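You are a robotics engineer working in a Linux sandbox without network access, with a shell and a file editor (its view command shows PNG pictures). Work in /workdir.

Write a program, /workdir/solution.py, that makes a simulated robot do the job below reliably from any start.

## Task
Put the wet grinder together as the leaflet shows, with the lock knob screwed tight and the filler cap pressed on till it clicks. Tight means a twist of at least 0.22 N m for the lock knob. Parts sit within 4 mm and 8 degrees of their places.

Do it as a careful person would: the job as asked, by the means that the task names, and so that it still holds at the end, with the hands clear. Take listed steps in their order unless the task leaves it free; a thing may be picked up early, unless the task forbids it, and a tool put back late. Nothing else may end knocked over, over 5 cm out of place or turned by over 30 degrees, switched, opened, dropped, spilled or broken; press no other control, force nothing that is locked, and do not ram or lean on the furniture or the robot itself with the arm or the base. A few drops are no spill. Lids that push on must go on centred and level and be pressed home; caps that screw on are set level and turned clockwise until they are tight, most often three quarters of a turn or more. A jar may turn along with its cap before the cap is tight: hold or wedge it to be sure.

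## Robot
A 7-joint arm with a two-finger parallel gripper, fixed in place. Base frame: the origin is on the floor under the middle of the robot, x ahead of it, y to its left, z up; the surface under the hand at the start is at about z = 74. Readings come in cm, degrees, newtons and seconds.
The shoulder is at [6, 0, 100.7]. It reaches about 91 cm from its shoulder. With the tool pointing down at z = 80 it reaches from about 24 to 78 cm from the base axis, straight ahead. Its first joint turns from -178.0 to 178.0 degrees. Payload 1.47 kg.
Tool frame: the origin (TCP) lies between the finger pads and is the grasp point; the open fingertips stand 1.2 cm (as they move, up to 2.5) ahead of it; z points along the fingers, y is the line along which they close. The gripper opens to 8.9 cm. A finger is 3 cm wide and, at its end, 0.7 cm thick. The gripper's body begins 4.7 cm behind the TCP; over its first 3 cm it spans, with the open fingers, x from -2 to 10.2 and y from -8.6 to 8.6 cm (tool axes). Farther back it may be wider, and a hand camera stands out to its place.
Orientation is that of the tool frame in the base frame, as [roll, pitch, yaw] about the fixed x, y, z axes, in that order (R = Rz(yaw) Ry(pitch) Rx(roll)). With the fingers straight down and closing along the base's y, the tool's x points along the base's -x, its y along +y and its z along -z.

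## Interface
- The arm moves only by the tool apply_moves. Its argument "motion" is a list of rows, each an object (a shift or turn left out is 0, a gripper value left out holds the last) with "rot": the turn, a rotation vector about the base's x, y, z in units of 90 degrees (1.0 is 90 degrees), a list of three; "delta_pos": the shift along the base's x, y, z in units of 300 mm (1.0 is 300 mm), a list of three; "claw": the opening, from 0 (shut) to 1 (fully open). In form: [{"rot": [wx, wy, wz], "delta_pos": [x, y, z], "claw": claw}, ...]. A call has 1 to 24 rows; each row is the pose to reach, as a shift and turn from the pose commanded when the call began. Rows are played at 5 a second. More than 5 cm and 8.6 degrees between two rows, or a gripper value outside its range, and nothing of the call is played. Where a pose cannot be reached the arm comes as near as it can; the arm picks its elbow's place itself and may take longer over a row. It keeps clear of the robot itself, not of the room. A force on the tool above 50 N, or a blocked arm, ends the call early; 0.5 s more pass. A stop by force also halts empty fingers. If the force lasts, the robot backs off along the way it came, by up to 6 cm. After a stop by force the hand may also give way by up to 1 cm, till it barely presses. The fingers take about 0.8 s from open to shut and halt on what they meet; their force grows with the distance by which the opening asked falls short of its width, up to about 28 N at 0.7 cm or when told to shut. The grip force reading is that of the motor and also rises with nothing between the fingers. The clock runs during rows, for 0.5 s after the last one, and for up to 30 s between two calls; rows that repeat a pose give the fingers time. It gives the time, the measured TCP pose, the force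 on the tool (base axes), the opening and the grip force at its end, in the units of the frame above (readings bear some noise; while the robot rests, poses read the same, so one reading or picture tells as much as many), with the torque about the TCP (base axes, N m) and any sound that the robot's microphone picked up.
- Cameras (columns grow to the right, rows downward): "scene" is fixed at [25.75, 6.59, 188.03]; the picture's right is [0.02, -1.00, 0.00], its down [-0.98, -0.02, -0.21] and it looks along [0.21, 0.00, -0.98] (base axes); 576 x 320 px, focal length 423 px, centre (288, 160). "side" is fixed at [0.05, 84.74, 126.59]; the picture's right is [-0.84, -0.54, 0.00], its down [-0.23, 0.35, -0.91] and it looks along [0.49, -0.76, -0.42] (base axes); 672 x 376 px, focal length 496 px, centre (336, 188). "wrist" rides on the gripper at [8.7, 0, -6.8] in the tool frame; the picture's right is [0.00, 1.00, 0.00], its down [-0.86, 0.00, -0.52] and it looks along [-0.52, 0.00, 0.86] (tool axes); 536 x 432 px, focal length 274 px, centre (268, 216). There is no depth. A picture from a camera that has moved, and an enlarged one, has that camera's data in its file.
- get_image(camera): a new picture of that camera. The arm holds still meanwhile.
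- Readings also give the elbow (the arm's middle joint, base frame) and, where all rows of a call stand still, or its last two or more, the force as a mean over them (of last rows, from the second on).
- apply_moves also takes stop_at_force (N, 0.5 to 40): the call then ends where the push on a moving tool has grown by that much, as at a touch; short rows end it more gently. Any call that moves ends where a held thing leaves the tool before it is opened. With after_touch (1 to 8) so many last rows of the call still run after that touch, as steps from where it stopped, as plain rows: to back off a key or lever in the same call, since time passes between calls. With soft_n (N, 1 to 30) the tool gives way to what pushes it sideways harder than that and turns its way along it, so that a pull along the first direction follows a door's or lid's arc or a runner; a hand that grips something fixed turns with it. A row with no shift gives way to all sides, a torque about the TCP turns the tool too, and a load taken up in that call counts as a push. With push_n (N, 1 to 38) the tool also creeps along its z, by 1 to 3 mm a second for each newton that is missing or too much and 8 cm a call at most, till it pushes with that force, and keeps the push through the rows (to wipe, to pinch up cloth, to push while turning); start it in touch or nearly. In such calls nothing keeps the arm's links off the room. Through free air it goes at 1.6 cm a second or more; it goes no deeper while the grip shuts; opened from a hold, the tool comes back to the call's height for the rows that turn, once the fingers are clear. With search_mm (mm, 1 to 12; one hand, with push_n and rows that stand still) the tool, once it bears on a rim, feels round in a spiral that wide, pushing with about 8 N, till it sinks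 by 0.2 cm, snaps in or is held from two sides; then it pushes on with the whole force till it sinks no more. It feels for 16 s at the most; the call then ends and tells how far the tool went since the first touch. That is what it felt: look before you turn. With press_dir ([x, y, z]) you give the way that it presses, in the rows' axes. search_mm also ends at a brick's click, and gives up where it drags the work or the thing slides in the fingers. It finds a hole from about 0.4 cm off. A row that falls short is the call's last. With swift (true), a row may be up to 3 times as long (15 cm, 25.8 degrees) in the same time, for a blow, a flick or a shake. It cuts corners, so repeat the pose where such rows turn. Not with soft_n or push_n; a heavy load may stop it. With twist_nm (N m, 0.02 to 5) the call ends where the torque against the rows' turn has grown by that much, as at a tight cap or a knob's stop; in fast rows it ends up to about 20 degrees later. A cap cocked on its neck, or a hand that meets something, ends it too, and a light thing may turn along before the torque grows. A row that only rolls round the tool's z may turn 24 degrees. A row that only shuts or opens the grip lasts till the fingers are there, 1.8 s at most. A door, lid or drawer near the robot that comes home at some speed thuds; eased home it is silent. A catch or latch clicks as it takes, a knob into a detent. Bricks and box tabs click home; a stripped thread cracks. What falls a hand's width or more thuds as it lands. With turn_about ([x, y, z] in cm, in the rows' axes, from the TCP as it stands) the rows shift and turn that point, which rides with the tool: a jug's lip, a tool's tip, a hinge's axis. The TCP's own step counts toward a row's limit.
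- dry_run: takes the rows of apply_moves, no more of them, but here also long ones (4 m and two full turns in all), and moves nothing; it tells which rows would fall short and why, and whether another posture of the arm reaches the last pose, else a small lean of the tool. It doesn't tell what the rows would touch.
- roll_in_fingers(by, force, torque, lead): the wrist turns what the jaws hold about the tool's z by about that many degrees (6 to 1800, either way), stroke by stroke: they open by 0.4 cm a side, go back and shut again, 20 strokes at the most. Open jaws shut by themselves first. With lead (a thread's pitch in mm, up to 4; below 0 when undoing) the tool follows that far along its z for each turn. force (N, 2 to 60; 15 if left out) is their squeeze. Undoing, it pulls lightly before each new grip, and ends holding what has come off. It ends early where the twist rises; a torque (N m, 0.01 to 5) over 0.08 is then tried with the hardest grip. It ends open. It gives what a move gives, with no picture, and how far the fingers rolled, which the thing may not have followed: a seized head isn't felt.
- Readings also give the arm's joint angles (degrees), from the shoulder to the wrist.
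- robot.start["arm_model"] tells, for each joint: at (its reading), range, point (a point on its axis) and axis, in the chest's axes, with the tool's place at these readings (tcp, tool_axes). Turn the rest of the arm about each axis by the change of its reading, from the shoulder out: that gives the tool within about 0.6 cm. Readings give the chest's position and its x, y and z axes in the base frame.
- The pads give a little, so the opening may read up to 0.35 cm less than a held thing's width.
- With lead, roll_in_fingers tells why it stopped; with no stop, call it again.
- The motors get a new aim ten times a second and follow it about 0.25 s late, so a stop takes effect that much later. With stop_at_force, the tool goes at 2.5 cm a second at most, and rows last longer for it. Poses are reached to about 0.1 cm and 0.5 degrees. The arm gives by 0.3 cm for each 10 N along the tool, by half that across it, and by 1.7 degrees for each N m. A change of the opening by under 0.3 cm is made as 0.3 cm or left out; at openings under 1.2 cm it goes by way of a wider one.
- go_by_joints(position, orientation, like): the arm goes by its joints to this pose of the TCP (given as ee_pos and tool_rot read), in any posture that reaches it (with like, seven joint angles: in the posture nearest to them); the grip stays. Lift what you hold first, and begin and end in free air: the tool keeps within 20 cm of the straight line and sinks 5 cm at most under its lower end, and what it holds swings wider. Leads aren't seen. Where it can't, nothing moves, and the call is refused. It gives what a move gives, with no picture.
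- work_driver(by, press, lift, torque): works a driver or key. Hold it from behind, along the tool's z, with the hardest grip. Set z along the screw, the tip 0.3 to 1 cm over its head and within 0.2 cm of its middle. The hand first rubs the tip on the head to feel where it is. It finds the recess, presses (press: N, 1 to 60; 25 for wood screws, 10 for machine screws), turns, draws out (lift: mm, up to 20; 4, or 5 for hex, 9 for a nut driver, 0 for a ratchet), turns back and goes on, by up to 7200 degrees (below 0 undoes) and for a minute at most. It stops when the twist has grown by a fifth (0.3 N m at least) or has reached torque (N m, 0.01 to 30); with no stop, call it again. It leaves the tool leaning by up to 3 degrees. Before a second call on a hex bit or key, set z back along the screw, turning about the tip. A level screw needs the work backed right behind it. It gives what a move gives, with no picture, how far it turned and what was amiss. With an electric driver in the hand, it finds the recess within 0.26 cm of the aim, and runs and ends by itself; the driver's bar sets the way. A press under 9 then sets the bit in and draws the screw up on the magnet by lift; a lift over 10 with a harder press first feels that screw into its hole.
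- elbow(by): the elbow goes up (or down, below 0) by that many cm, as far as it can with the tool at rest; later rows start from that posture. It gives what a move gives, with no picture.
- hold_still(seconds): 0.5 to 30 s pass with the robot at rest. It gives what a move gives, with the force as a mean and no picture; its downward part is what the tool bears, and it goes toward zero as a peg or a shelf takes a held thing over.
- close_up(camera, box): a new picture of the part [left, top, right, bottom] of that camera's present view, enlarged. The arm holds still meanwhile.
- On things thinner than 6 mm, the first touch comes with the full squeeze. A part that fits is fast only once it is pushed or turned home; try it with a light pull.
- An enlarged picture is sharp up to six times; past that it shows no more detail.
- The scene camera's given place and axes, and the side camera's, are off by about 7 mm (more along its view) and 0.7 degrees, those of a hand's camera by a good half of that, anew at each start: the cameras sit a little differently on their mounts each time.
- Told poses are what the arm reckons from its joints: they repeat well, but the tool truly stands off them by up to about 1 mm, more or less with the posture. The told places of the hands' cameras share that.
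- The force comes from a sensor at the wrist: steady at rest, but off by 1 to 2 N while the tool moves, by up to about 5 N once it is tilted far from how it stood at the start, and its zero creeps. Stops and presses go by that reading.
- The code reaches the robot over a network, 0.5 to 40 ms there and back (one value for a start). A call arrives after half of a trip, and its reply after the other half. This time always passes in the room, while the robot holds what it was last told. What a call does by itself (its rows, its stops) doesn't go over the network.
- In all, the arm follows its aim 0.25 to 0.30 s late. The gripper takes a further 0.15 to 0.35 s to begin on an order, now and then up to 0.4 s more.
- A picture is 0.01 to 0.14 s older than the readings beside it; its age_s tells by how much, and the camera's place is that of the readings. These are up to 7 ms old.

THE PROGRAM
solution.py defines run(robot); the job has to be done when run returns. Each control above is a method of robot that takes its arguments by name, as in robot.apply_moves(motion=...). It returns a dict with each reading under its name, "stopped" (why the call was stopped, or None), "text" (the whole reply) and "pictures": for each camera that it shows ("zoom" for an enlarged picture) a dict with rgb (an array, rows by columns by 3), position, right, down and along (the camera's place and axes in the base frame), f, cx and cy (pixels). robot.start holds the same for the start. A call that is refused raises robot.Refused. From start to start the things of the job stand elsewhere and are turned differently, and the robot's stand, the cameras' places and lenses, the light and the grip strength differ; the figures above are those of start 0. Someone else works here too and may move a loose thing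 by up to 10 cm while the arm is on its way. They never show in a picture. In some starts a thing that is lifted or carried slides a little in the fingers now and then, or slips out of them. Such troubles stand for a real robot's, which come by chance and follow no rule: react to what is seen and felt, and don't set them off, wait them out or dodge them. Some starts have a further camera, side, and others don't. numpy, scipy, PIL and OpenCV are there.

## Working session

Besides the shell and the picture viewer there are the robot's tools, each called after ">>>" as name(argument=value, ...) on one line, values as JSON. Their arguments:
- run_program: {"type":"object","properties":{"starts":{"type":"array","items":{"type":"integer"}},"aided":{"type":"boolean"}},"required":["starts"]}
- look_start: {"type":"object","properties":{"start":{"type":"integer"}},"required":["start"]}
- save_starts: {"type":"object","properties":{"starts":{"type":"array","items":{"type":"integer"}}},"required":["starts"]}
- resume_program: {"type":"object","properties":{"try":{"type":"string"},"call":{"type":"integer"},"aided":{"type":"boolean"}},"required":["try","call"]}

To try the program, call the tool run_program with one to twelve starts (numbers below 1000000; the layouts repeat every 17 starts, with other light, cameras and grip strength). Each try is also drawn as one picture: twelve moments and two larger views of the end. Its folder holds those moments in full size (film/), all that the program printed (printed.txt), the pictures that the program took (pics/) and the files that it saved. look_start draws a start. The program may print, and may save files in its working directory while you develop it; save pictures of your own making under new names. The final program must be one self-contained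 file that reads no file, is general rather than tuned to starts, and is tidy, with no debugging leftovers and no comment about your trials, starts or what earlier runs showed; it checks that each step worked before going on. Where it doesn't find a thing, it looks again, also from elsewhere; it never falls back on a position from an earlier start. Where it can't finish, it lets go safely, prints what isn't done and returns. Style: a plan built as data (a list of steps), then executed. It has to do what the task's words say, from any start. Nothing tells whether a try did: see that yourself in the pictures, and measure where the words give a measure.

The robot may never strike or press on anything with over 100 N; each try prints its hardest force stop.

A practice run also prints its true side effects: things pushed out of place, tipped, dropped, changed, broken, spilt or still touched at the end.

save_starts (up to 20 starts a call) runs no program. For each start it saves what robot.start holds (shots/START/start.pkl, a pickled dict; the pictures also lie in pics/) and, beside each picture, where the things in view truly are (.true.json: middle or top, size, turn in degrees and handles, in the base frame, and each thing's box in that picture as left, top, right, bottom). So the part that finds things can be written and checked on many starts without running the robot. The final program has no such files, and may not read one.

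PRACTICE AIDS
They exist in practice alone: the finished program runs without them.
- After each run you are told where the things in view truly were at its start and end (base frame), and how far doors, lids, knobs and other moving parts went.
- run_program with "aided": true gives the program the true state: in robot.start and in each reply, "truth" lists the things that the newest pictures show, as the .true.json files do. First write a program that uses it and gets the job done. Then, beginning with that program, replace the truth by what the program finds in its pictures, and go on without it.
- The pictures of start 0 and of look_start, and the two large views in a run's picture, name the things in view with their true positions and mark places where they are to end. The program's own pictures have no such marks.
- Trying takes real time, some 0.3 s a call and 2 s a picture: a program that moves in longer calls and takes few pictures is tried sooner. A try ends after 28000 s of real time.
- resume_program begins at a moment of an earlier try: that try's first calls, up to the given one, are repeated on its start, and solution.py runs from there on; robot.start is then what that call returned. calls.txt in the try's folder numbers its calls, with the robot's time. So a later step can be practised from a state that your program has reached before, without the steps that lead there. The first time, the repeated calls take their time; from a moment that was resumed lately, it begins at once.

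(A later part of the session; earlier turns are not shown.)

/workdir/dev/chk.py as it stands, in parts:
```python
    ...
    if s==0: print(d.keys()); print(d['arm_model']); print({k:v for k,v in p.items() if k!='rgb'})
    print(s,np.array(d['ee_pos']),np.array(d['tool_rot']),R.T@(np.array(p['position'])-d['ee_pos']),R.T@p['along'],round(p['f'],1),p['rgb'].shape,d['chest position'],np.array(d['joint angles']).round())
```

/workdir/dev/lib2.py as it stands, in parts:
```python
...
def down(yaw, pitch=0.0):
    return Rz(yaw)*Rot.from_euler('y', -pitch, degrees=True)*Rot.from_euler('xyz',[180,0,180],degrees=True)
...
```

View /workdir/dev/m1.png

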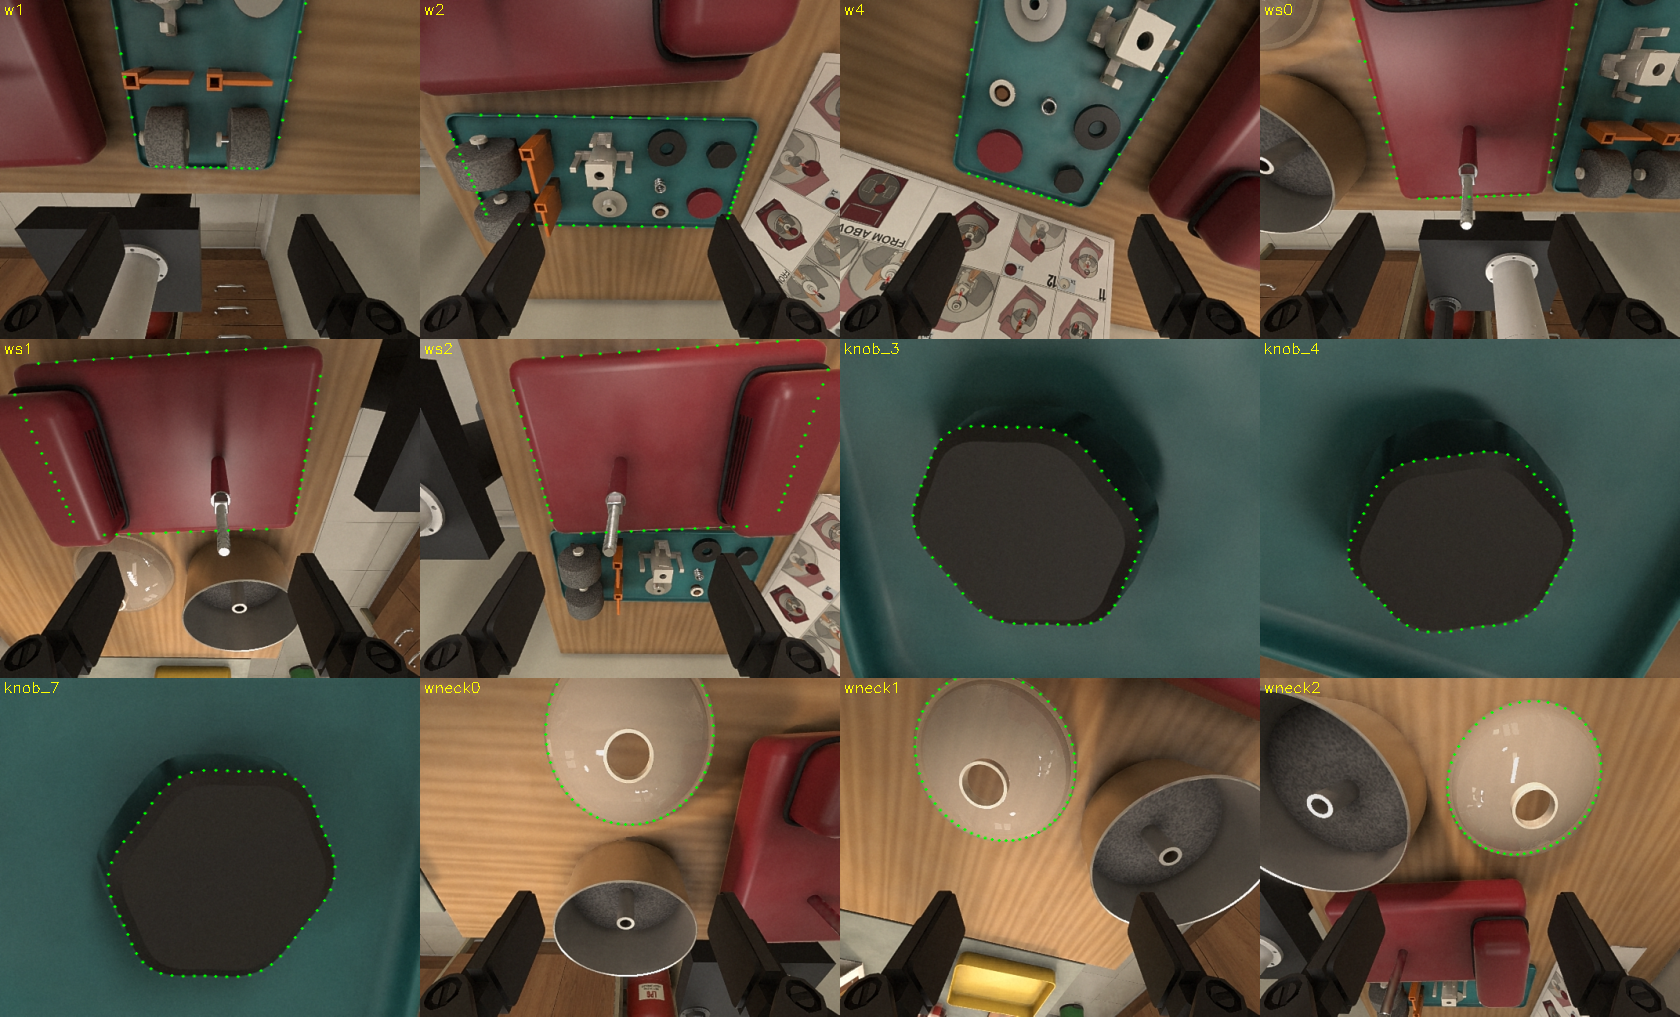

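View /workdir/dev/m2.png

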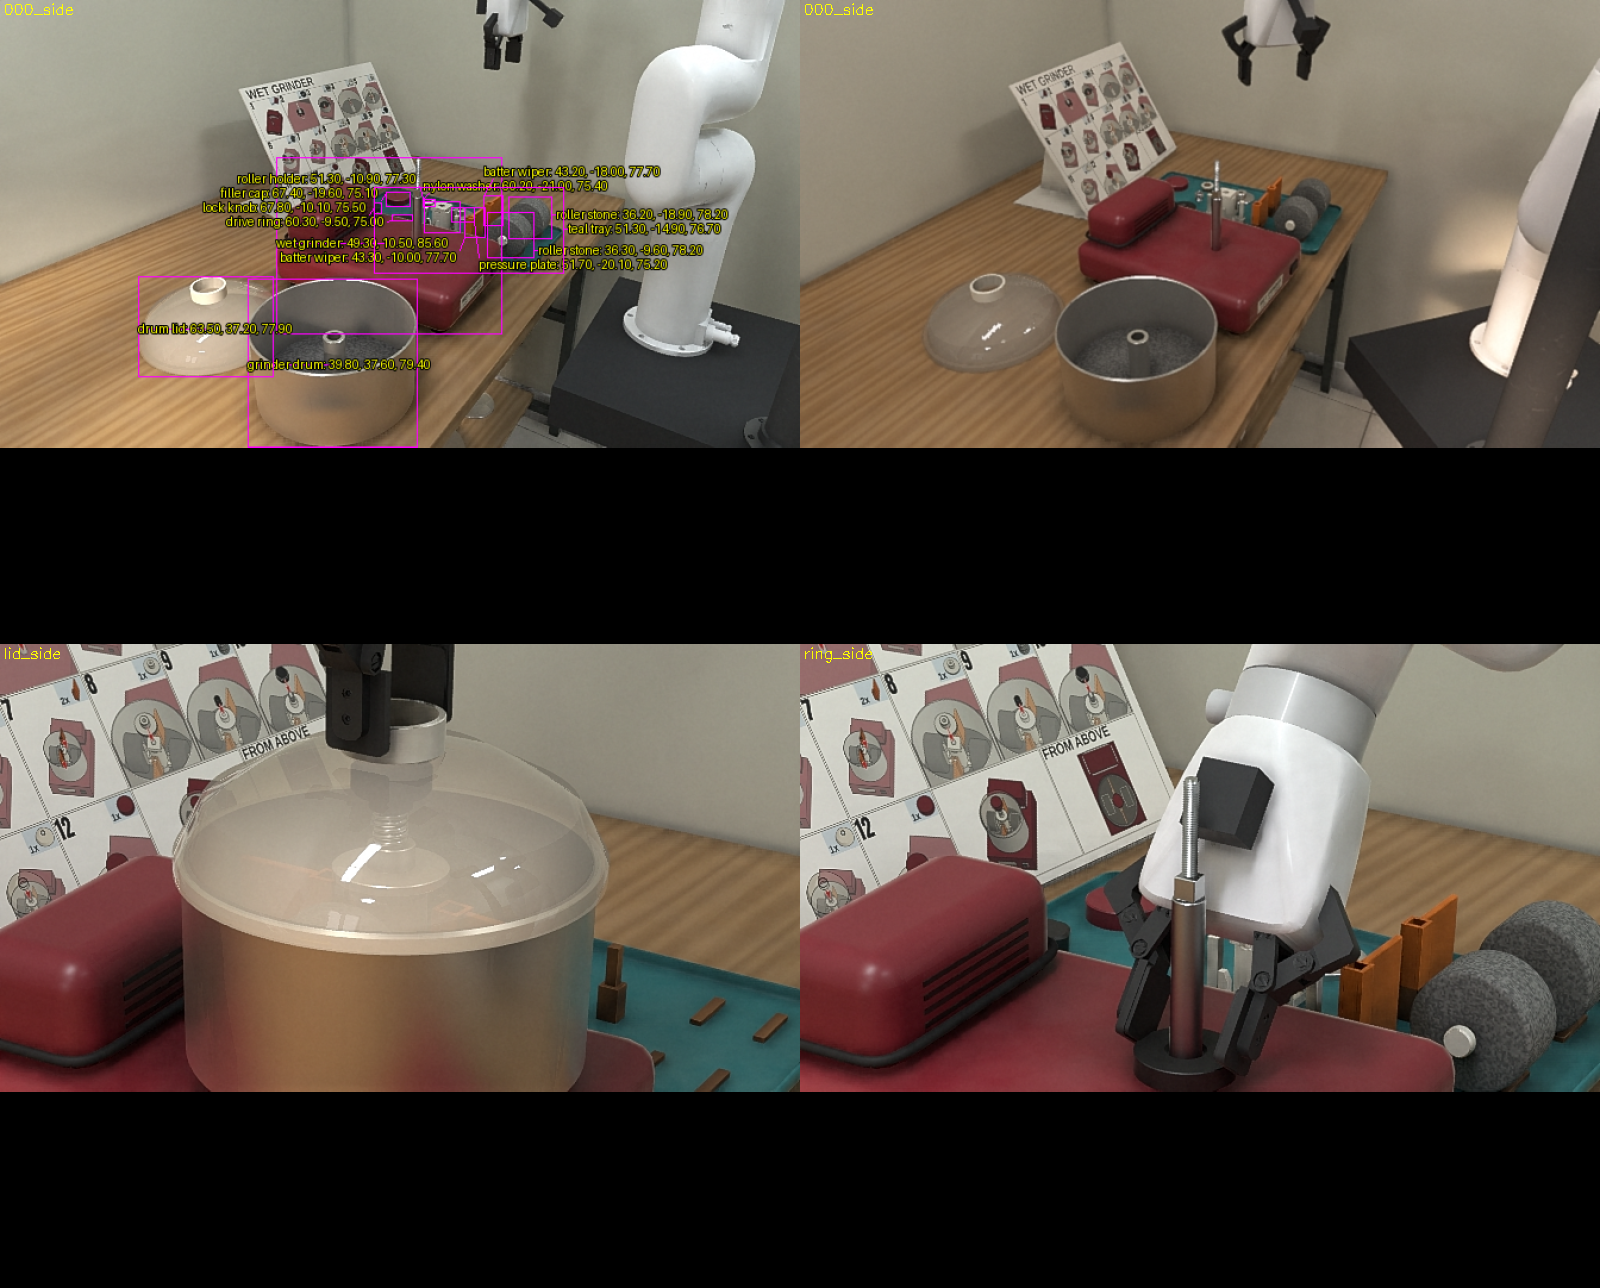

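```bash
mkdir -p /workdir/dev/src; cd /workdir/dev/src; cat > a_geo.py <<'E'
"""Put the wet grinder together as its leaflet shows.

Every part is found with the wrist camera by fitting its outline, picked with a grip that is
checked against a height map of the table, lowered onto its seat under a force guard and
looked at again once it is released.  Lengths are in cm, angles in degrees; a pose is a 4x4 matrix.
"""
from dataclasses import dataclass
from typing import Callable, Optional

import cv2
import numpy as np
from numpy.linalg import inv, norm
from scipy.spatial.transform import Rotation

TABLE = 74.0
SHOULDER = np.array([6.0, 0.0, 100.7])
FULL_OPENING = 8.89
UP = np.array([0.0, 0.0, 1.0])


class Trouble(Exception):
    """Something did not work out; the step may be tried again."""


# ---------------------------------------------------------------- poses

def rigid(place, rotation):
    pose = np.eye(4)
    pose[:3, :3], pose[:3, 3] = rotation.as_matrix(), place
    return pose


def frame(place=(0, 0, 0), yaw=0.0, pitch=0.0, roll=0.0):
    return rigid(place, Rotation.from_euler('xyz', [roll, pitch, yaw], degrees=True))


def nudge(change):
    """The pose given by a shift and a rotation vector."""
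    return rigid(change[:3], Rotation.from_rotvec(np.radians(change[3:6])))


def turn_between(start, goal):
    return np.degrees(Rotation.from_matrix(goal[:3, :3] @ start[:3, :3].T).as_rotvec())


def mapped(pose, points):
    return np.asarray(points, float) @ pose[:3, :3].T + pose[:3, 3]


def shifted(pose, shift):
    return frame(shift) @ pose


def lifted(pose, height):
    return shifted(pose, height * UP)


def swung(pose, pivot, turn):
    """The pose after a rotation (as a vector) about a point."""
    return nudge([*pivot, *turn]) @ shifted(pose, -np.asarray(pivot))


def wrap(angle):
    return (angle + 180.0) % 360.0 - 180.0


def direction(angle):
    return np.array([np.cos(np.radians(angle)), np.sin(np.radians(angle)), 0.0])


def angle_of(vector):
    return np.degrees(np.arctan2(vector[1], vector[0]))


def yaw_of(pose):
    return wrap(angle_of(pose[:, 1]) - 90.0)


def bearing(place):
    return angle_of(place - SHOULDER)


def distance(pose, other):
    return norm(pose[:3, 3] - other[:3, 3])


def hand(place, heading, pitch=0.0):
    """A tool pose with the fingers down.  The camera looks toward heading; pitch lowers it."""
    return frame(place, heading, 180.0 - pitch)


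E
cat > b_shapes.py <<'E'
# ---------------------------------------------------------------- shapes
# An outline is an array of points with their tangents, as seen from an eye in the thing's frame.

def arc(radius, z, count=36, span=(0, 360), lobes=0.0):
    a = np.radians(span[0] + (span[1] - span[0]) * (np.arange(count) + 0.5) / count)
    outward, along = np.c_[np.cos(a), np.sin(a), 0 * a], np.c_[-np.sin(a), np.cos(a), 0 * a]
    r = (radius + lobes * np.cos(6 * a))[:, None]
    return np.c_[r * outward + z * UP, r * along - 6 * lobes * np.sin(6 * a)[:, None] * outward]


def stroke(start, end, count=5, inset=0.15):
    start, run = np.array(start, float), np.subtract(end, start)
    share = np.linspace(inset, 1 - inset, count)[:, None]
    return np.c_[start + share * run, np.tile(run, (count, 1))]


def rectangle(half_x, half_y, z, middle=(0, 0), count=5, inset=0.18):
    corners = [(middle[0] + i * half_x, middle[1] + j * half_y, z)
               for i, j in ((1, 1), (-1, 1), (-1, -1), (1, -1))]
    return np.vstack([stroke(corners[k - 1], corners[k], count, inset) for k in range(4)])


def near_side(radius, eye, share=1.0):
    """The span of angles of an upright cylinder that an eye sees."""
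    half = share * np.degrees(np.arccos(min(1.0, radius / max(norm(eye[:2]), 1e-6))))
    return angle_of(eye) - half, angle_of(eye) + half


def flanks(radius, top, bottom, eye, count=3, foot=0):
    """The sides of an upright cylinder, and the near arc of its foot, where the eye sees them."""
    if norm(eye[:2]) < radius + 0.15 * abs(eye[2]):
        return np.zeros((0, 6))
    span = near_side(radius, eye)
    sides = [stroke(radius * direction(a) + top * UP, radius * direction(a) + bottom * UP, count)
             for a in span]
    return np.vstack(sides + [arc(radius, bottom, foot, span)] if foot else sides)


def ring_outline(eye):
    return np.vstack([arc(2.66, 0), arc(1.11, 0, 18), flanks(2.67, 0, -1.2, eye, 2, 10)])


def drum_outline(eye):
    return np.vstack([arc(1.327, 0, 24), arc(0.908, 0, 24), arc(10.1, 2.4, 24)])


def washer_outline(eye):
    return np.vstack([arc(1.373, 0), arc(0.889, 0, 24)])


def holder_outline(eye):
    pegs = [rectangle(0.387, 0.387, -1.347, (x, 0), 2, 0.3) for x in (-3.6, 3.6)]
    prongs = [rectangle(0.2, 0.244, -1.9, (x, y), 1, 0.5) for x in (-1.094, 1.094) for y in (-3.25, 3.25)]
    return np.vstack([rectangle(1.636, 1.636, 0, count=7), arc(0.642, 0, 10), *pegs, *prongs])


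def stone_outline(eye):
    """The axle lies along x, with the button toward -x."""
    eye = eye[[1, 2, 0]]
    edges = [stroke(3.8 * direction(a) - 2 * UP, 3.8 * direction(a) + 2 * UP, 8) for a in near_side(3.8, eye)]
    edges += [arc(3.72, end, 14, near_side(3.8, eye, 0.8)) for end in (-2.0, 2.0)]
    if eye[2] < -5.0:
        edges += [arc(0.79, -3.55, 16), arc(0.9, -3.0, 6, near_side(0.9, eye, 0.8))]
    elif eye[2] < 4.0:
        edges += [arc(0.87, end, 7, near_side(0.9, eye, 0.8)) for end in (-3.53, -3.0)]
    return np.vstack(edges)[:, [2, 0, 1, 5, 3, 4]]


def wiper_outline(eye):
    """The origin is the top of the sleeve; the blade lies along x."""
    blade = [stroke((0.8, y, -0.1), (5.6, y, -0.1), 8) for y in (-0.233, 0.233)]
    return np.vstack([rectangle(0.74, 0.74, 0, count=4), rectangle(0.469, 0.469, 0, count=3), *blade,
                      stroke((5.58, -0.15, -0.1), (5.58, 0.15, -0.1), 2)])


def plate_outline(eye):
    return np.vstack([arc(2.841, -1.189), arc(1.141, 0, 24), arc(0.449, 0, 18)])


def spring_outline(eye):
    return np.vstack([arc(0.89, -0.14, 30), arc(0.6, -0.14, 18), flanks(0.89, -0.2, -1.7, eye, 4)])


def knob_outline(eye):
    return np.vstack([arc(1.9, -0.15, 48, lobes=0.075), flanks(1.9, -0.3, -2.2, eye, 2, 10)])


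def lid_outline(eye):
    return np.vstack([arc(2.5, 0), arc(2.187, 0), arc(10.6, -7.0, 24)])


def cap_outline(eye):
    return np.vstack([arc(2.8, -0.1, 48), flanks(2.81, -0.2, -1.4, eye, 2, 14)])


def tray_outline(eye):
    return rectangle(20.92, 9.92, 1.2, count=14, inset=0.1)


def grinder_outline(eye):
    """The origin is on the table under the spindle; the motor lies toward x."""
    sides = [stroke((-11, y, 6.7), (12, y, 6.7), 14, 0.08) for y in (-11.03, 11.03)]
    return np.vstack([*sides, stroke((-10.9, -11, 6.7), (-10.9, 11, 6.7), 12),
                      stroke((21.3, -9, 12.5), (21.3, 9, 12.5), 10), stroke((11.6, -9, 9), (11.6, 9, 9), 10)])


def stud_outline(eye):
    """The origin is the tip of the spindle."""
    return np.vstack([arc(0.3, 0, 24), flanks(0.4, -0.3, -2.5, eye, 5)])


def post(radius, top, bottom=None, count=24):
    ends = (top,) if bottom is None else (top, bottom)
    return np.vstack([arc(radius, z, count)[:, :3] for z in ends])


def block(xs, ys, zs, spacing=50.0):
    """Points on the faces of a box."""
    axes = [np.linspace(a, b, int(abs(b - a) / spacing) + 2) for a, b in (xs, ys, zs)]
    points = np.stack(np.meshgrid(*axes), -1).reshape(-1, 3)
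    return points[((points == points.min(0)) | (points == points.max(0))).any(1)]


def wall(inner, outer, top, bottom, count=36):
    rims = np.stack([arc(r, z, count)[:, :3] for r in (inner, outer) for z in (top, bottom)], 1)
    return [np.vstack([rims[k - 1], rims[k]]) for k in range(count)]


def hue_between(low, high, least_saturation):
    return lambda hue, saturation, value: ((hue - low) % 360 < (high - low) % 360) & (saturation > least_saturation)


def neutral(low, high, most_saturation=0.42):
    """Greys, with the value given relative to the picture's median."""
    return lambda hue, saturation, value: (saturation < most_saturation) & (value > low) & (value < high)


@dataclass(frozen=True)
class Grip:
    """The fingertips reach depth below the origin, which lies offset toward the camera on the pads."""
    depth: float
    pitch: float = 0.0
    offset: float = 0.0
    heading: float = 0.0


@dataclass(frozen=True, eq=False)
class Kind:
    outline: Callable
    colour: Callable
    face: np.ndarray            # points that show the colour
    solids: list                # convex point sets that enclose it
    height: float               # of the origin above what it stands on
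    size: float                 # the radius of a close picture
    period: float = 0.0         # it looks the same after this turn; 0 if it is round
    width: float = 0.0          # between the fingers
    gap: float = 1.2            # the fingers open by this much more
    grips: tuple = ()
    step: float = 0.2           # of the grid on which it is sought


def leaning(depth, low_corner):
    """Upright and leaning grips whose lowest finger corner stays above the depth low_corner."""
    grips = [Grip(depth)]
    for pitch in (-10, -20, -30, 15):
        dip = 0.75 * np.sin(np.radians(abs(pitch)))
        grips.append(Grip(min(depth, low_corner - dip), pitch, 0.8 * np.sign(pitch)))
    return tuple(grips)


RED, ORANGE, TEAL = hue_between(335, 14, 0.35), hue_between(8, 35, 0.62), hue_between(150, 205, 0.3)
DARK, GREY, PALE = neutral(0.0, 1.0), neutral(0.25, 1.8, 0.35), neutral(0.85, 9.0)

RING = Kind(ring_outline, DARK, post(1.9, 0, count=8), [post(2.7, 0, -1.2)], 1.2, 3.6, width=5.2,
            grips=(Grip(0.55, 38, 0.75), Grip(0.55, 42, 0.8)))
DRUM = Kind(drum_outline, PALE, post(1.12, 0, count=8),
            [post(1.33, 0), post(9.8, -6.5), *wall(9.8, 10.25, 2.4, -8.4)], 8.4, 2.6, width=2.7, gap=1.5,
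            grips=(Grip(2.2, -27, 0.8, 0),), step=0.25)
WASHER = Kind(washer_outline, PALE, post(1.13, 0, count=8), [post(1.38, 0, -0.5)], 1.3, 2.3, width=2.77,
              grips=leaning(0.6, 0.9))
HOLDER = Kind(holder_outline, PALE, post(1.15, 0, count=8),
              [block((-1.64, 1.64), (-1.64, 1.64), (0, -5.9)), block((-4, 4), (-0.45, 0.45), (-1.35, -5.9)),
               block((-1.35, 1.35), (-3.5, 3.5), (-1.9, -5.9))], 5.9, 4.8, 180, width=3.28, gap=1.0,
              grips=(Grip(1.1), Grip(1.1, heading=90)))
STONE = Kind(stone_outline, GREY, post(1.2, 3.7, count=8),
             [post(3.8, 2.1, -2.2)[:, [2, 0, 1]], post(0.9, -2.2, -3.55, 8)[:, [2, 0, 1]]], 3.85, 5.4, 360,
             width=7.58, gap=0.75, grips=(Grip(0.8, 0, -0.5), Grip(0.8, -12, -0.5), Grip(0.8, -22, -0.5)), step=0.3)
WIPER = Kind(wiper_outline, ORANGE, post(0.62, 0, count=8),
             [block((-0.74, 0.74), (-0.74, 0.74), (0, -4.3)), block((0.7, 5.6), (-0.25, 0.25), (0, -6.6))],
             6.6, 6.0, 360, width=1.48, gap=1.1, step=0.15,
             grips=(Grip(1.5, 0, 0.6, 0), Grip(1.5, 0, -0.6, 180), Grip(1.5, -15, 0.4, 0), Grip(1.5, -15, -0.6, 180)))
PLATE = Kind(plate_outline, PALE, post(2.0, -1.19, count=8), [post(1.15, 0), post(2.85, -1.19, -1.7)], 1.7, 3.8,
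             width=2.33, grips=leaning(0.95, 1.0))
SPRING = Kind(spring_outline, neutral(0.5, 9.0), post(0.75, -0.1, count=8), [post(0.9, 0, -1.8)], 1.8, 2.2,
              width=1.8, grips=leaning(1.3, 1.55), step=0.12)
KNOB = Kind(knob_outline, DARK, post(1.0, 0, count=8), [post(1.98, 0, -2.3)], 2.3, 3.0, 60, width=3.8, gap=1.4,
            grips=leaning(1.3, 1.9))
LID = Kind(lid_outline, neutral(0.9, 9.0, 0.5), post(2.35, 0, count=8),
           [post(2.5, 0), post(5.5, -1.5), post(8.0, -2.5), post(10.75, -4.0, -7.8, 48)], 7.8, 3.8, width=5.04,
           grips=leaning(1.1, 1.35), step=0.25)
CAP = Kind(cap_outline, RED, post(1.8, 0, count=8), [post(2.82, 0, -1.4)], 1.4, 3.8, width=5.62,
           grips=leaning(1.0, 1.22))
TRAY = Kind(tray_outline, TEAL, post(7.0, 0.4, count=12),
            [block((-21, 21), (y, y * 0.9), (0, 1.3)) for y in (-10, 10)]
            + [block((x, x * 0.95), (-10, 10), (0, 1.3)) for x in (-21, 21)], 0.0, 24.0, 180, step=0.8)
GRINDER = Kind(grinder_outline, RED, post(7.0, 7.4, count=12),
               [block((-11.3, 21.7), (-11.2, 11.2), (0, 7.4)), block((11.2, 21.9), (-9.9, 9.9), (0, 15)),
                post(0.85, 18.3), post(0.4, 23.3)], 0.0, 24.0, 360, step=0.8)
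STUD = Kind(stud_outline, PALE, post(0.12, 0, count=4), [], 23.3, 2.0, step=0.06)

TRAY_FLOOR = block((-21, 21), (-10, 10), (0, 0.4))
WIPER_POST = block((-0.8, 0.8), (-0.8, 0.8), (-6.6, -1.6))
LEAFLET = [block((21 + z / 1.9, 48), (-34, 24), (0, z + 2)) for z in range(0, 28, 2)]   # in the tray's frame


E
cat > c_vision.py <<'E'
# ---------------------------------------------------------------- seeing

def fingertip(opening):
    """How far the fingertips stand ahead of the TCP."""
    return np.sqrt(5.5 ** 2 - (opening / 2 - 0.9) ** 2) - 3.0


def camera_of(picture):
    axes = np.array([picture['right'], picture['down'], picture['along']], float).T
    return rigid(picture['position'], Rotation.from_matrix(axes))


class View:
    """A picture with the pose of its camera and, for the wrist camera, of the fingers."""

    def __init__(self, picture, mount=np.eye(4), tool=None, opening=0.0):
        self.rgb = picture['rgb'].astype(np.float32)
        self.smooth = cv2.GaussianBlur(self.rgb, (0, 0), 1.0)
        self.size = np.array(self.rgb.shape[1::-1])
        self.focal, self.middle = picture['f'], np.array([picture['cx'], picture['cy']]) - 0.5
        self.camera, self.tool, self.opening = camera_of(picture) @ mount, tool, opening

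    def project(self, points, camera=None):
        local = mapped(inv(self.camera if camera is None else camera), points)
        return self.middle + self.focal * local[..., :2] / np.maximum(local[..., 2:], 0.1)

    def scale(self, point):
        """Pixels per cm at a point."""
        return self.focal / max(mapped(inv(self.camera), point)[2], 1.0)

    def inside(self, pixels):
        return ((pixels > 3) & (pixels < self.size - 4)).all(-1)

    def shows(self, points):
        """Which points lie in the picture and are not behind a finger."""
        shown = self.inside(self.project(points))
        if self.tool is not None:
            eye, points = (mapped(inv(self.tool), p) for p in (self.camera[:3, 3], points))
            for x in (1.55, 0.5, -0.5, -1.55):
                share = (eye[0] - x) / np.maximum(eye[0] - points[:, 0], 1e-6)
                crossing = eye + share[:, None] * (points - eye)
                beside, behind = abs(crossing[:, 1]) - self.opening / 2, fingertip(self.opening) - crossing[:, 2]
                shown &= ~((share < 1) & (behind > 0) & (beside > 0.08) & (beside < np.maximum(1.4, behind - 1.5)))
        return shown

    def outline(self, kind, pose):
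        return kind.outline(mapped(inv(pose), self.camera[:3, 3]))

    def trace(self, points, tangents):
        """Pixels of points on an outline, and the unit normals there."""
        pixels = self.project(points)
        along = self.project(points + 1e-3 * tangents) - pixels
        along /= norm(along, axis=-1, keepdims=True) + 1e-12
        return pixels, along[..., ::-1] * (-1, 1)

    def sample(self, image, pixels):
        column, row = np.moveaxis(np.clip(np.rint(pixels), 0, self.size - 1).astype(int), -1, 0)
        return image[row, column] * self.inside(pixels)

    def mask(self, colour, spread):
        hue, saturation, value = cv2.split(cv2.cvtColor(self.smooth / 255, cv2.COLOR_RGB2HSV))
        mask = colour(hue, saturation, value / np.median(value)).astype(np.uint8)
        return cv2.dilate(mask, np.ones((2 * int(spread + 0.5) + 1,) * 2, np.uint8))

    def edge_field(self, blur):
        """Each pixel's edge normal at twice its angle, as a complex number that nears 1 at strong edges."""
        image = cv2.GaussianBlur(self.rgb, (0, 0), blur)
        slope = cv2.Sobel(image, cv2.CV_32F, 1, 0) + 1j * cv2.Sobel(image, cv2.CV_32F, 0, 1)
        field = (slope ** 2).sum(2) * (blur * 2.5 / 8) ** 2
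        contrast = np.sqrt(abs(field)) + 1e-6
        return field / contrast / (contrast + 25.0)

    def match(self, kind, pose, reach):
        """The outline's points in view, the edges found near them, their normals, and which were found."""
        outline = self.outline(kind, pose)
        outline = outline[self.shows(mapped(pose, outline[:, :3]))]
        pixels, normals = self.trace(mapped(pose, outline[:, :3]), outline[:, 3:] @ pose[:3, :3].T)
        if not len(pixels):
            return outline[:, :3], pixels, normals, np.zeros(0, bool)
        span = max(reach * self.scale(pose[:3, 3]), 1.5)
        offsets = np.arange(-span - 1.5, span + 1.6, 0.5)
        probes = pixels[:, None] + offsets[:, None] * normals[:, None]
        along = (normals[:, ::-1] * (1, -1))[:, None]
        profile = np.mean([cv2.remap(self.smooth, (probes + k * along).astype(np.float32), None, cv2.INTER_LINEAR,
                                     borderMode=cv2.BORDER_REPLICATE) for k in (-3, -1.5, 0, 1.5, 3)], 0)
        slope = norm(profile[:, 2:] - profile[:, :-2], axis=2)
        before, here, after, offsets = slope[:, :-2], slope[:, 1:-1], slope[:, 2:], offsets[2:-2]
        merit = ((here >= after) & (here > before)) * here * np.exp(-(offsets / span) ** 2)
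        best = np.arange(len(merit)), merit.argmax(1)
        offset = offsets[best[1]] + 0.25 * (before - after)[best] / np.minimum((before - 2 * here + after)[best], -1e-6)
        return outline[:, :3], pixels + offset[:, None] * normals, normals, merit[best] > 2.0


def search(view, kind, turns, places, step, coloured=True, count=1):
    """The (score, pose) pairs, among these turns and places, where the kind's outline best meets edges."""
    places = places[view.shows(places)]
    if not len(places):
        return []
    middle = np.median(places, 0)
    blur = 0.5 * step * view.scale(middle)
    if coloured:
        face = places[:, None] + mapped(turns[0], kind.face)
        places = places[view.sample(view.mask(kind.colour, blur), view.project(face)).mean(1) > 0.6]
    field, scores = view.edge_field(max(blur, 0.7)), []
    if not len(places):
        return []
    eye = view.camera[:3, 3] - middle if np.ptp(places, axis=0).max() < 5 else 30 * UP
    for turn in turns:
        outline = kind.outline(eye @ turn[:3, :3])
        pixels, normals = view.trace(places[:, None] + mapped(turn, outline[:, :3]), mapped(turn, outline[:, 3:]))
        agreement = (view.sample(field, pixels) * (normals[..., 0] - 1j * normals[..., 1]) ** 2).real
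        scores.append(agreement.sum(1) / np.maximum(view.inside(pixels).sum(1), 0.7 * len(outline)))
    scores, found = np.array(scores), []
    while len(found) < count and scores.max() > 0:
        turn, place = np.unravel_index(scores.argmax(), scores.shape)
        found.append((scores[turn, place], shifted(turns[turn], places[place])))
        scores[:, norm(places - places[place], axis=1) < 0.6 * kind.size] = 0
    return found


def fit(views, kind, pose, slack, reach=0.2, mount_slack=(0,) * 6):
    """Move the pose, and the camera's mount if allowed, till the outline lies on the edges in all views.

    The slacks tell how far each of three shifts and three turns is expected to be off.  Gives the pose,
    the share of the outline that met an edge in the worst view, and the change of the mount.
    """
    slack = np.r_[slack, mount_slack].astype(float)
    basis, change = np.diag(slack)[slack > 0], np.zeros((slack > 0).sum())

    def state(change):
        return pose @ nudge((change @ basis)[:6]), nudge((change @ basis)[6:])

    def misses(change):
        thing, mount = state(change)
        return [((view.project(mapped(thing, points), view.camera @ mount) - edges) * normals).sum(1)
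                / view.scale(thing[:3, 3]) for view, (points, edges, normals, _) in zip(views, matches)]

    for span in (reach, 0.6 * reach, max(0.35 * reach, 0.05), max(0.2 * reach, 0.04)):
        thing, mount = state(change)
        matches = [view.match(kind, view.camera @ inv(view.camera @ mount) @ thing, span) for view in views]
        found = np.concatenate([match[3] for match in matches])
        for _ in range(3):
            miss = np.concatenate(misses(change))
            slope = np.array([np.concatenate(misses(change + 1e-3 * e)) - miss for e in np.eye(len(change))]) / 1e-3
            weight = found / (1 + (3 * miss / span) ** 2) / 0.05 ** 2
            change -= np.linalg.solve(slope * weight @ slope.T + np.eye(len(change)), slope @ (weight * miss) + change)
    thing, mount = state(change)
    shares = [((abs(miss) < max(0.035, 1 / view.scale(thing[:3, 3]))) & match[3]).sum() / max(len(miss), 20)
              for view, match, miss in zip(views, matches, misses(change))]
    return thing, min(shares), mount


def grid(middle, span, step, axes=np.eye(3)[:2]):
    ticks = np.arange(-int(span / step), int(span / step) + 1) * step
    return middle + np.stack(np.meshgrid(ticks, ticks), -1).reshape(-1, 2) @ axes


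def refind(view, kind, pose, span, slack, yaw_span=0.0):
    """Look for a thing close to where it is expected; gives its pose and the quality of the fit."""
    step = max(span / 12, 0.06)
    turn = shifted(pose, -pose[:3, 3])
    turns = [frame(yaw=a) @ turn for a in (np.arange(-yaw_span, yaw_span + 1, 3.0) if kind.period else [0])]
    for _, start in search(view, kind, turns, grid(pose[:3, 3], span, step), step, coloured=False):
        return fit([view], kind, start, slack, 1.5 * step + 0.05)[:2]
    return pose, 0.0


E
cat > d_arm.py <<'E'
# ---------------------------------------------------------------- room for the hand

class HeightMap:
    """The height of whatever stands on the table, with every solid widened by a margin."""
    CORNER, CELL, CELLS = np.array([-25.0, -100.0]), 0.1, (2000, 1350)

    def __init__(self, solids, margin, table):
        self.heights = np.full(self.CELLS, table, np.float32)
        for solid in sorted(solids, key=lambda points: points[:, 2].max()):
            hull, top = cv2.convexHull(self.cells(solid)), float(solid[:, 2].max())
            cv2.fillConvexPoly(self.heights, hull, top)
            cv2.polylines(self.heights, [hull], True, top, max(1, round(2 * margin / self.CELL)))

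    def cells(self, points):
        cells = np.rint((points[..., :2] - self.CORNER) / self.CELL)
        return np.clip(cells, 0, np.array(self.CELLS[::-1]) - 1).astype(np.int32)

    def under(self, points):
        cells = self.cells(points)
        return self.heights[cells[..., 1], cells[..., 0]]

    def gap(self, pose, points):
        points = mapped(pose, points)
        return (points[:, 2] - self.under(points)).min()


def finger_points(opening, spacing):
    y, tip = opening / 2, fingertip(opening)
    link = [block((-0.9, 0.9), (y + 1.2 + s, y + 1.9 + s), (tip - 3.7 - 1.15 * s,) * 2, spacing)
            for s in np.arange(0, 2.9, 0.4)]
    finger = np.vstack([block((-1.55, 1.55), (y, y + 0.7), (tip, tip - 1.15), spacing),
                        block((-1.55, 1.55), (y, y + 1.35), (tip - 1.15, tip - 4.3), spacing), *link])
    return np.vstack([finger, finger * (1, -1, 1)])


HAND_POINTS = np.vstack([
    block((-2.0, 2.8), (-5, 5), (-4.7, -8), 0.8), block((-3.0, 3.3), (-5, 5), (-8.3, -15), 1.0),
    block((-5.7, -3.3), (-1.7, 1.7), (-8.3, -12.3), 0.8), block((-6, 6), (-6, 6), (-17, -29), 2.0),
    mapped(frame((9.3, 0, -8.6), pitch=-31), block(*[(-1.3, 1.3)] * 3, 0.8)),
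    mapped(frame((5.8, 0, -11.0), pitch=-30), block((-2.8, 2.8), (-0.6, 0.6), (-0.5, 0.5), 0.8))])


def wrist_turn(pose):
    """Roughly the angle of the last joint at a tool pose."""
    return wrap(180.0 + bearing(pose[:3, 3]) - yaw_of(pose))


def reachable(pose):
    place, along = pose[:3, 3], pose[:3, 2]
    outward = direction(bearing(place - 24.7 * along))
    across = outward - (outward @ along) * along
    wrist = place - 24.7 * along - 7.6 * across / norm(across) - SHOULDER
    most_turn = 150 if along[2] < -0.97 else 135
    return norm(wrist) < 63.5 and wrist @ outward > 14 and abs(wrist_turn(pose)) < most_turn


def blend(start, goal, wound=None):
    """A straight move as a function of its share, and its turn, the way round that the last joint allows."""
    wound = wrist_turn(start) if wound is None else wound
    first, last = yaw_of(start), yaw_of(goal)
    needed = wound - wrist_turn(goal) + wrap(bearing(goal[:3, 3]) - bearing(start[:3, 3]))
    spin = needed + wrap(last - first - needed)
    lean = turn_between(frame(yaw=-first) @ start, frame(yaw=-last) @ goal)

    def at(share):
        pose = frame(yaw=first + share * spin) @ nudge([0, 0, 0, *share * lean]) @ frame(yaw=-first) @ start
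        pose[:3, 3] = start[:3, 3] + share * (goal[:3, 3] - start[:3, 3])
        return pose
    return at, abs(spin) + norm(lean)


# ---------------------------------------------------------------- the arm

class Arm:
    def __init__(self, robot):
        self.robot, self.state, self.sounds = robot, robot.start, ''
        self.wrist = robot.start['pictures']['wrist']
        self.lens = inv(self.tool) @ camera_of(self.wrist)      # the camera in the tool's frame, as told
        self.mount = np.eye(4)                                  # and how it truly sits there
        self.holding = False

    @property
    def tool(self):
        roll, pitch, yaw = self.state['tool_rot']
        return frame(self.state['ee_pos'], yaw, pitch, roll)

    @property
    def opening(self):
        return self.state['width']

    def call(self, control, **arguments):
        """Work one of the robot's controls; tells whether the call was stopped early."""
        try:
            self.state = getattr(self.robot, control)(**arguments)
        except self.robot.Refused as refusal:
            raise Trouble(f'{control} was refused: {refusal}')
        self.sounds += self.state['text'].partition('heard')[2].partition('\n')[0]
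        if self.holding and 'left the tool' in (self.state['stopped'] or ''):
            self.holding = False
            raise Trouble('it slipped out of the fingers')
        return bool(self.state['stopped'])

    def play(self, poses, base=None, **options):
        base = self.tool if base is None else base
        rows = [{'delta_pos': ((pose[:3, 3] - base[:3, 3]) / 30).tolist(),
                 'rot': (turn_between(base, pose) / 90).tolist()} for pose in poses]
        return self.call('apply_moves', motion=rows, **options)

    def follow(self, at, rows):
        """Play a path through free air, starting and ending softly."""
        shares = np.arange(1, rows + 1) / rows
        poses, base = [at(s * s * (3 - 2 * s)) for s in shares] + [at(1.0)], self.tool
        for first in range(0, len(poses), 24):
            if self.play(poses[first:first + 24], base):
                raise Trouble(f'the arm was stopped: {self.state["stopped"]}')
            base = poses[first:first + 24][-1]
            if distance(self.tool, base) > 1.2:
                raise Trouble('the arm fell short of its aim')

    def move(self, goal, speed=3.5):
        """Go straight to a pose, by at most speed cm a row."""
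        at, turn = blend(self.tool, goal, self.state['joint angles'][6])
        rows = int(1.5 * max(distance(self.tool, goal) / speed, turn / 8.0, 1.5)) + 1
        if rows > 23:
            self.move(at(0.5), speed)
            return self.move(goal, speed)
        self.follow(at, rows)

    def creep(self, goal, step=0.25, force=None):
        """Go straight up or down to a pose in even steps; tells whether the force guard stopped it."""
        base = self.tool
        rise = base[2, 3] - goal[2, 3]
        rows = int(abs(rise) / step) + 1
        poses = [lifted(goal, rise * (1 - k / rows)) for k in range(1, rows + 1)]
        for first in range(0, rows, 24):
            if self.play(poses[first:first + 24], base, **({'stop_at_force': force} if force else {})):
                return True
            base = poses[first:first + 24][-1]
        return False

    def settle(self, goal):
        """Come down onto a pose from just above it, taking out the sideways error on the way."""
        self.creep(lifted(goal, 0.35), 0.3)
        self.creep(goal, 0.2)

    def grip(self, opening):
        self.holding = False
        self.call('apply_moves', motion=[{'claw': float(np.clip(opening / FULL_OPENING, 0, 1))}] * 2)

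    def look(self, point=None, radius=0.0):
        """A wrist picture: the whole view, or enlarged round a point."""
        if point is None:
            picture = self.robot.get_image(camera='wrist')['pictures']['wrist']
        else:
            size = np.array(self.wrist['rgb'].shape[1::-1])
            local = mapped(inv(self.tool @ self.lens @ self.mount), point)
            scale = self.wrist['f'] / max(local[2], 1.0)
            half = size / 2 * np.clip(2 * radius * scale / size[1], 1 / 6, 1)
            middle = np.clip((self.wrist['cx'], self.wrist['cy']) + scale * local[:2], half, size - half)
            box = np.clip([middle - half, middle + half], 0, size).ravel().tolist()
            picture = self.robot.close_up(camera='wrist', box=box)['pictures']['zoom']
        return View(picture, self.mount, self.tool, self.opening)


E
```

```text
(no output)
```

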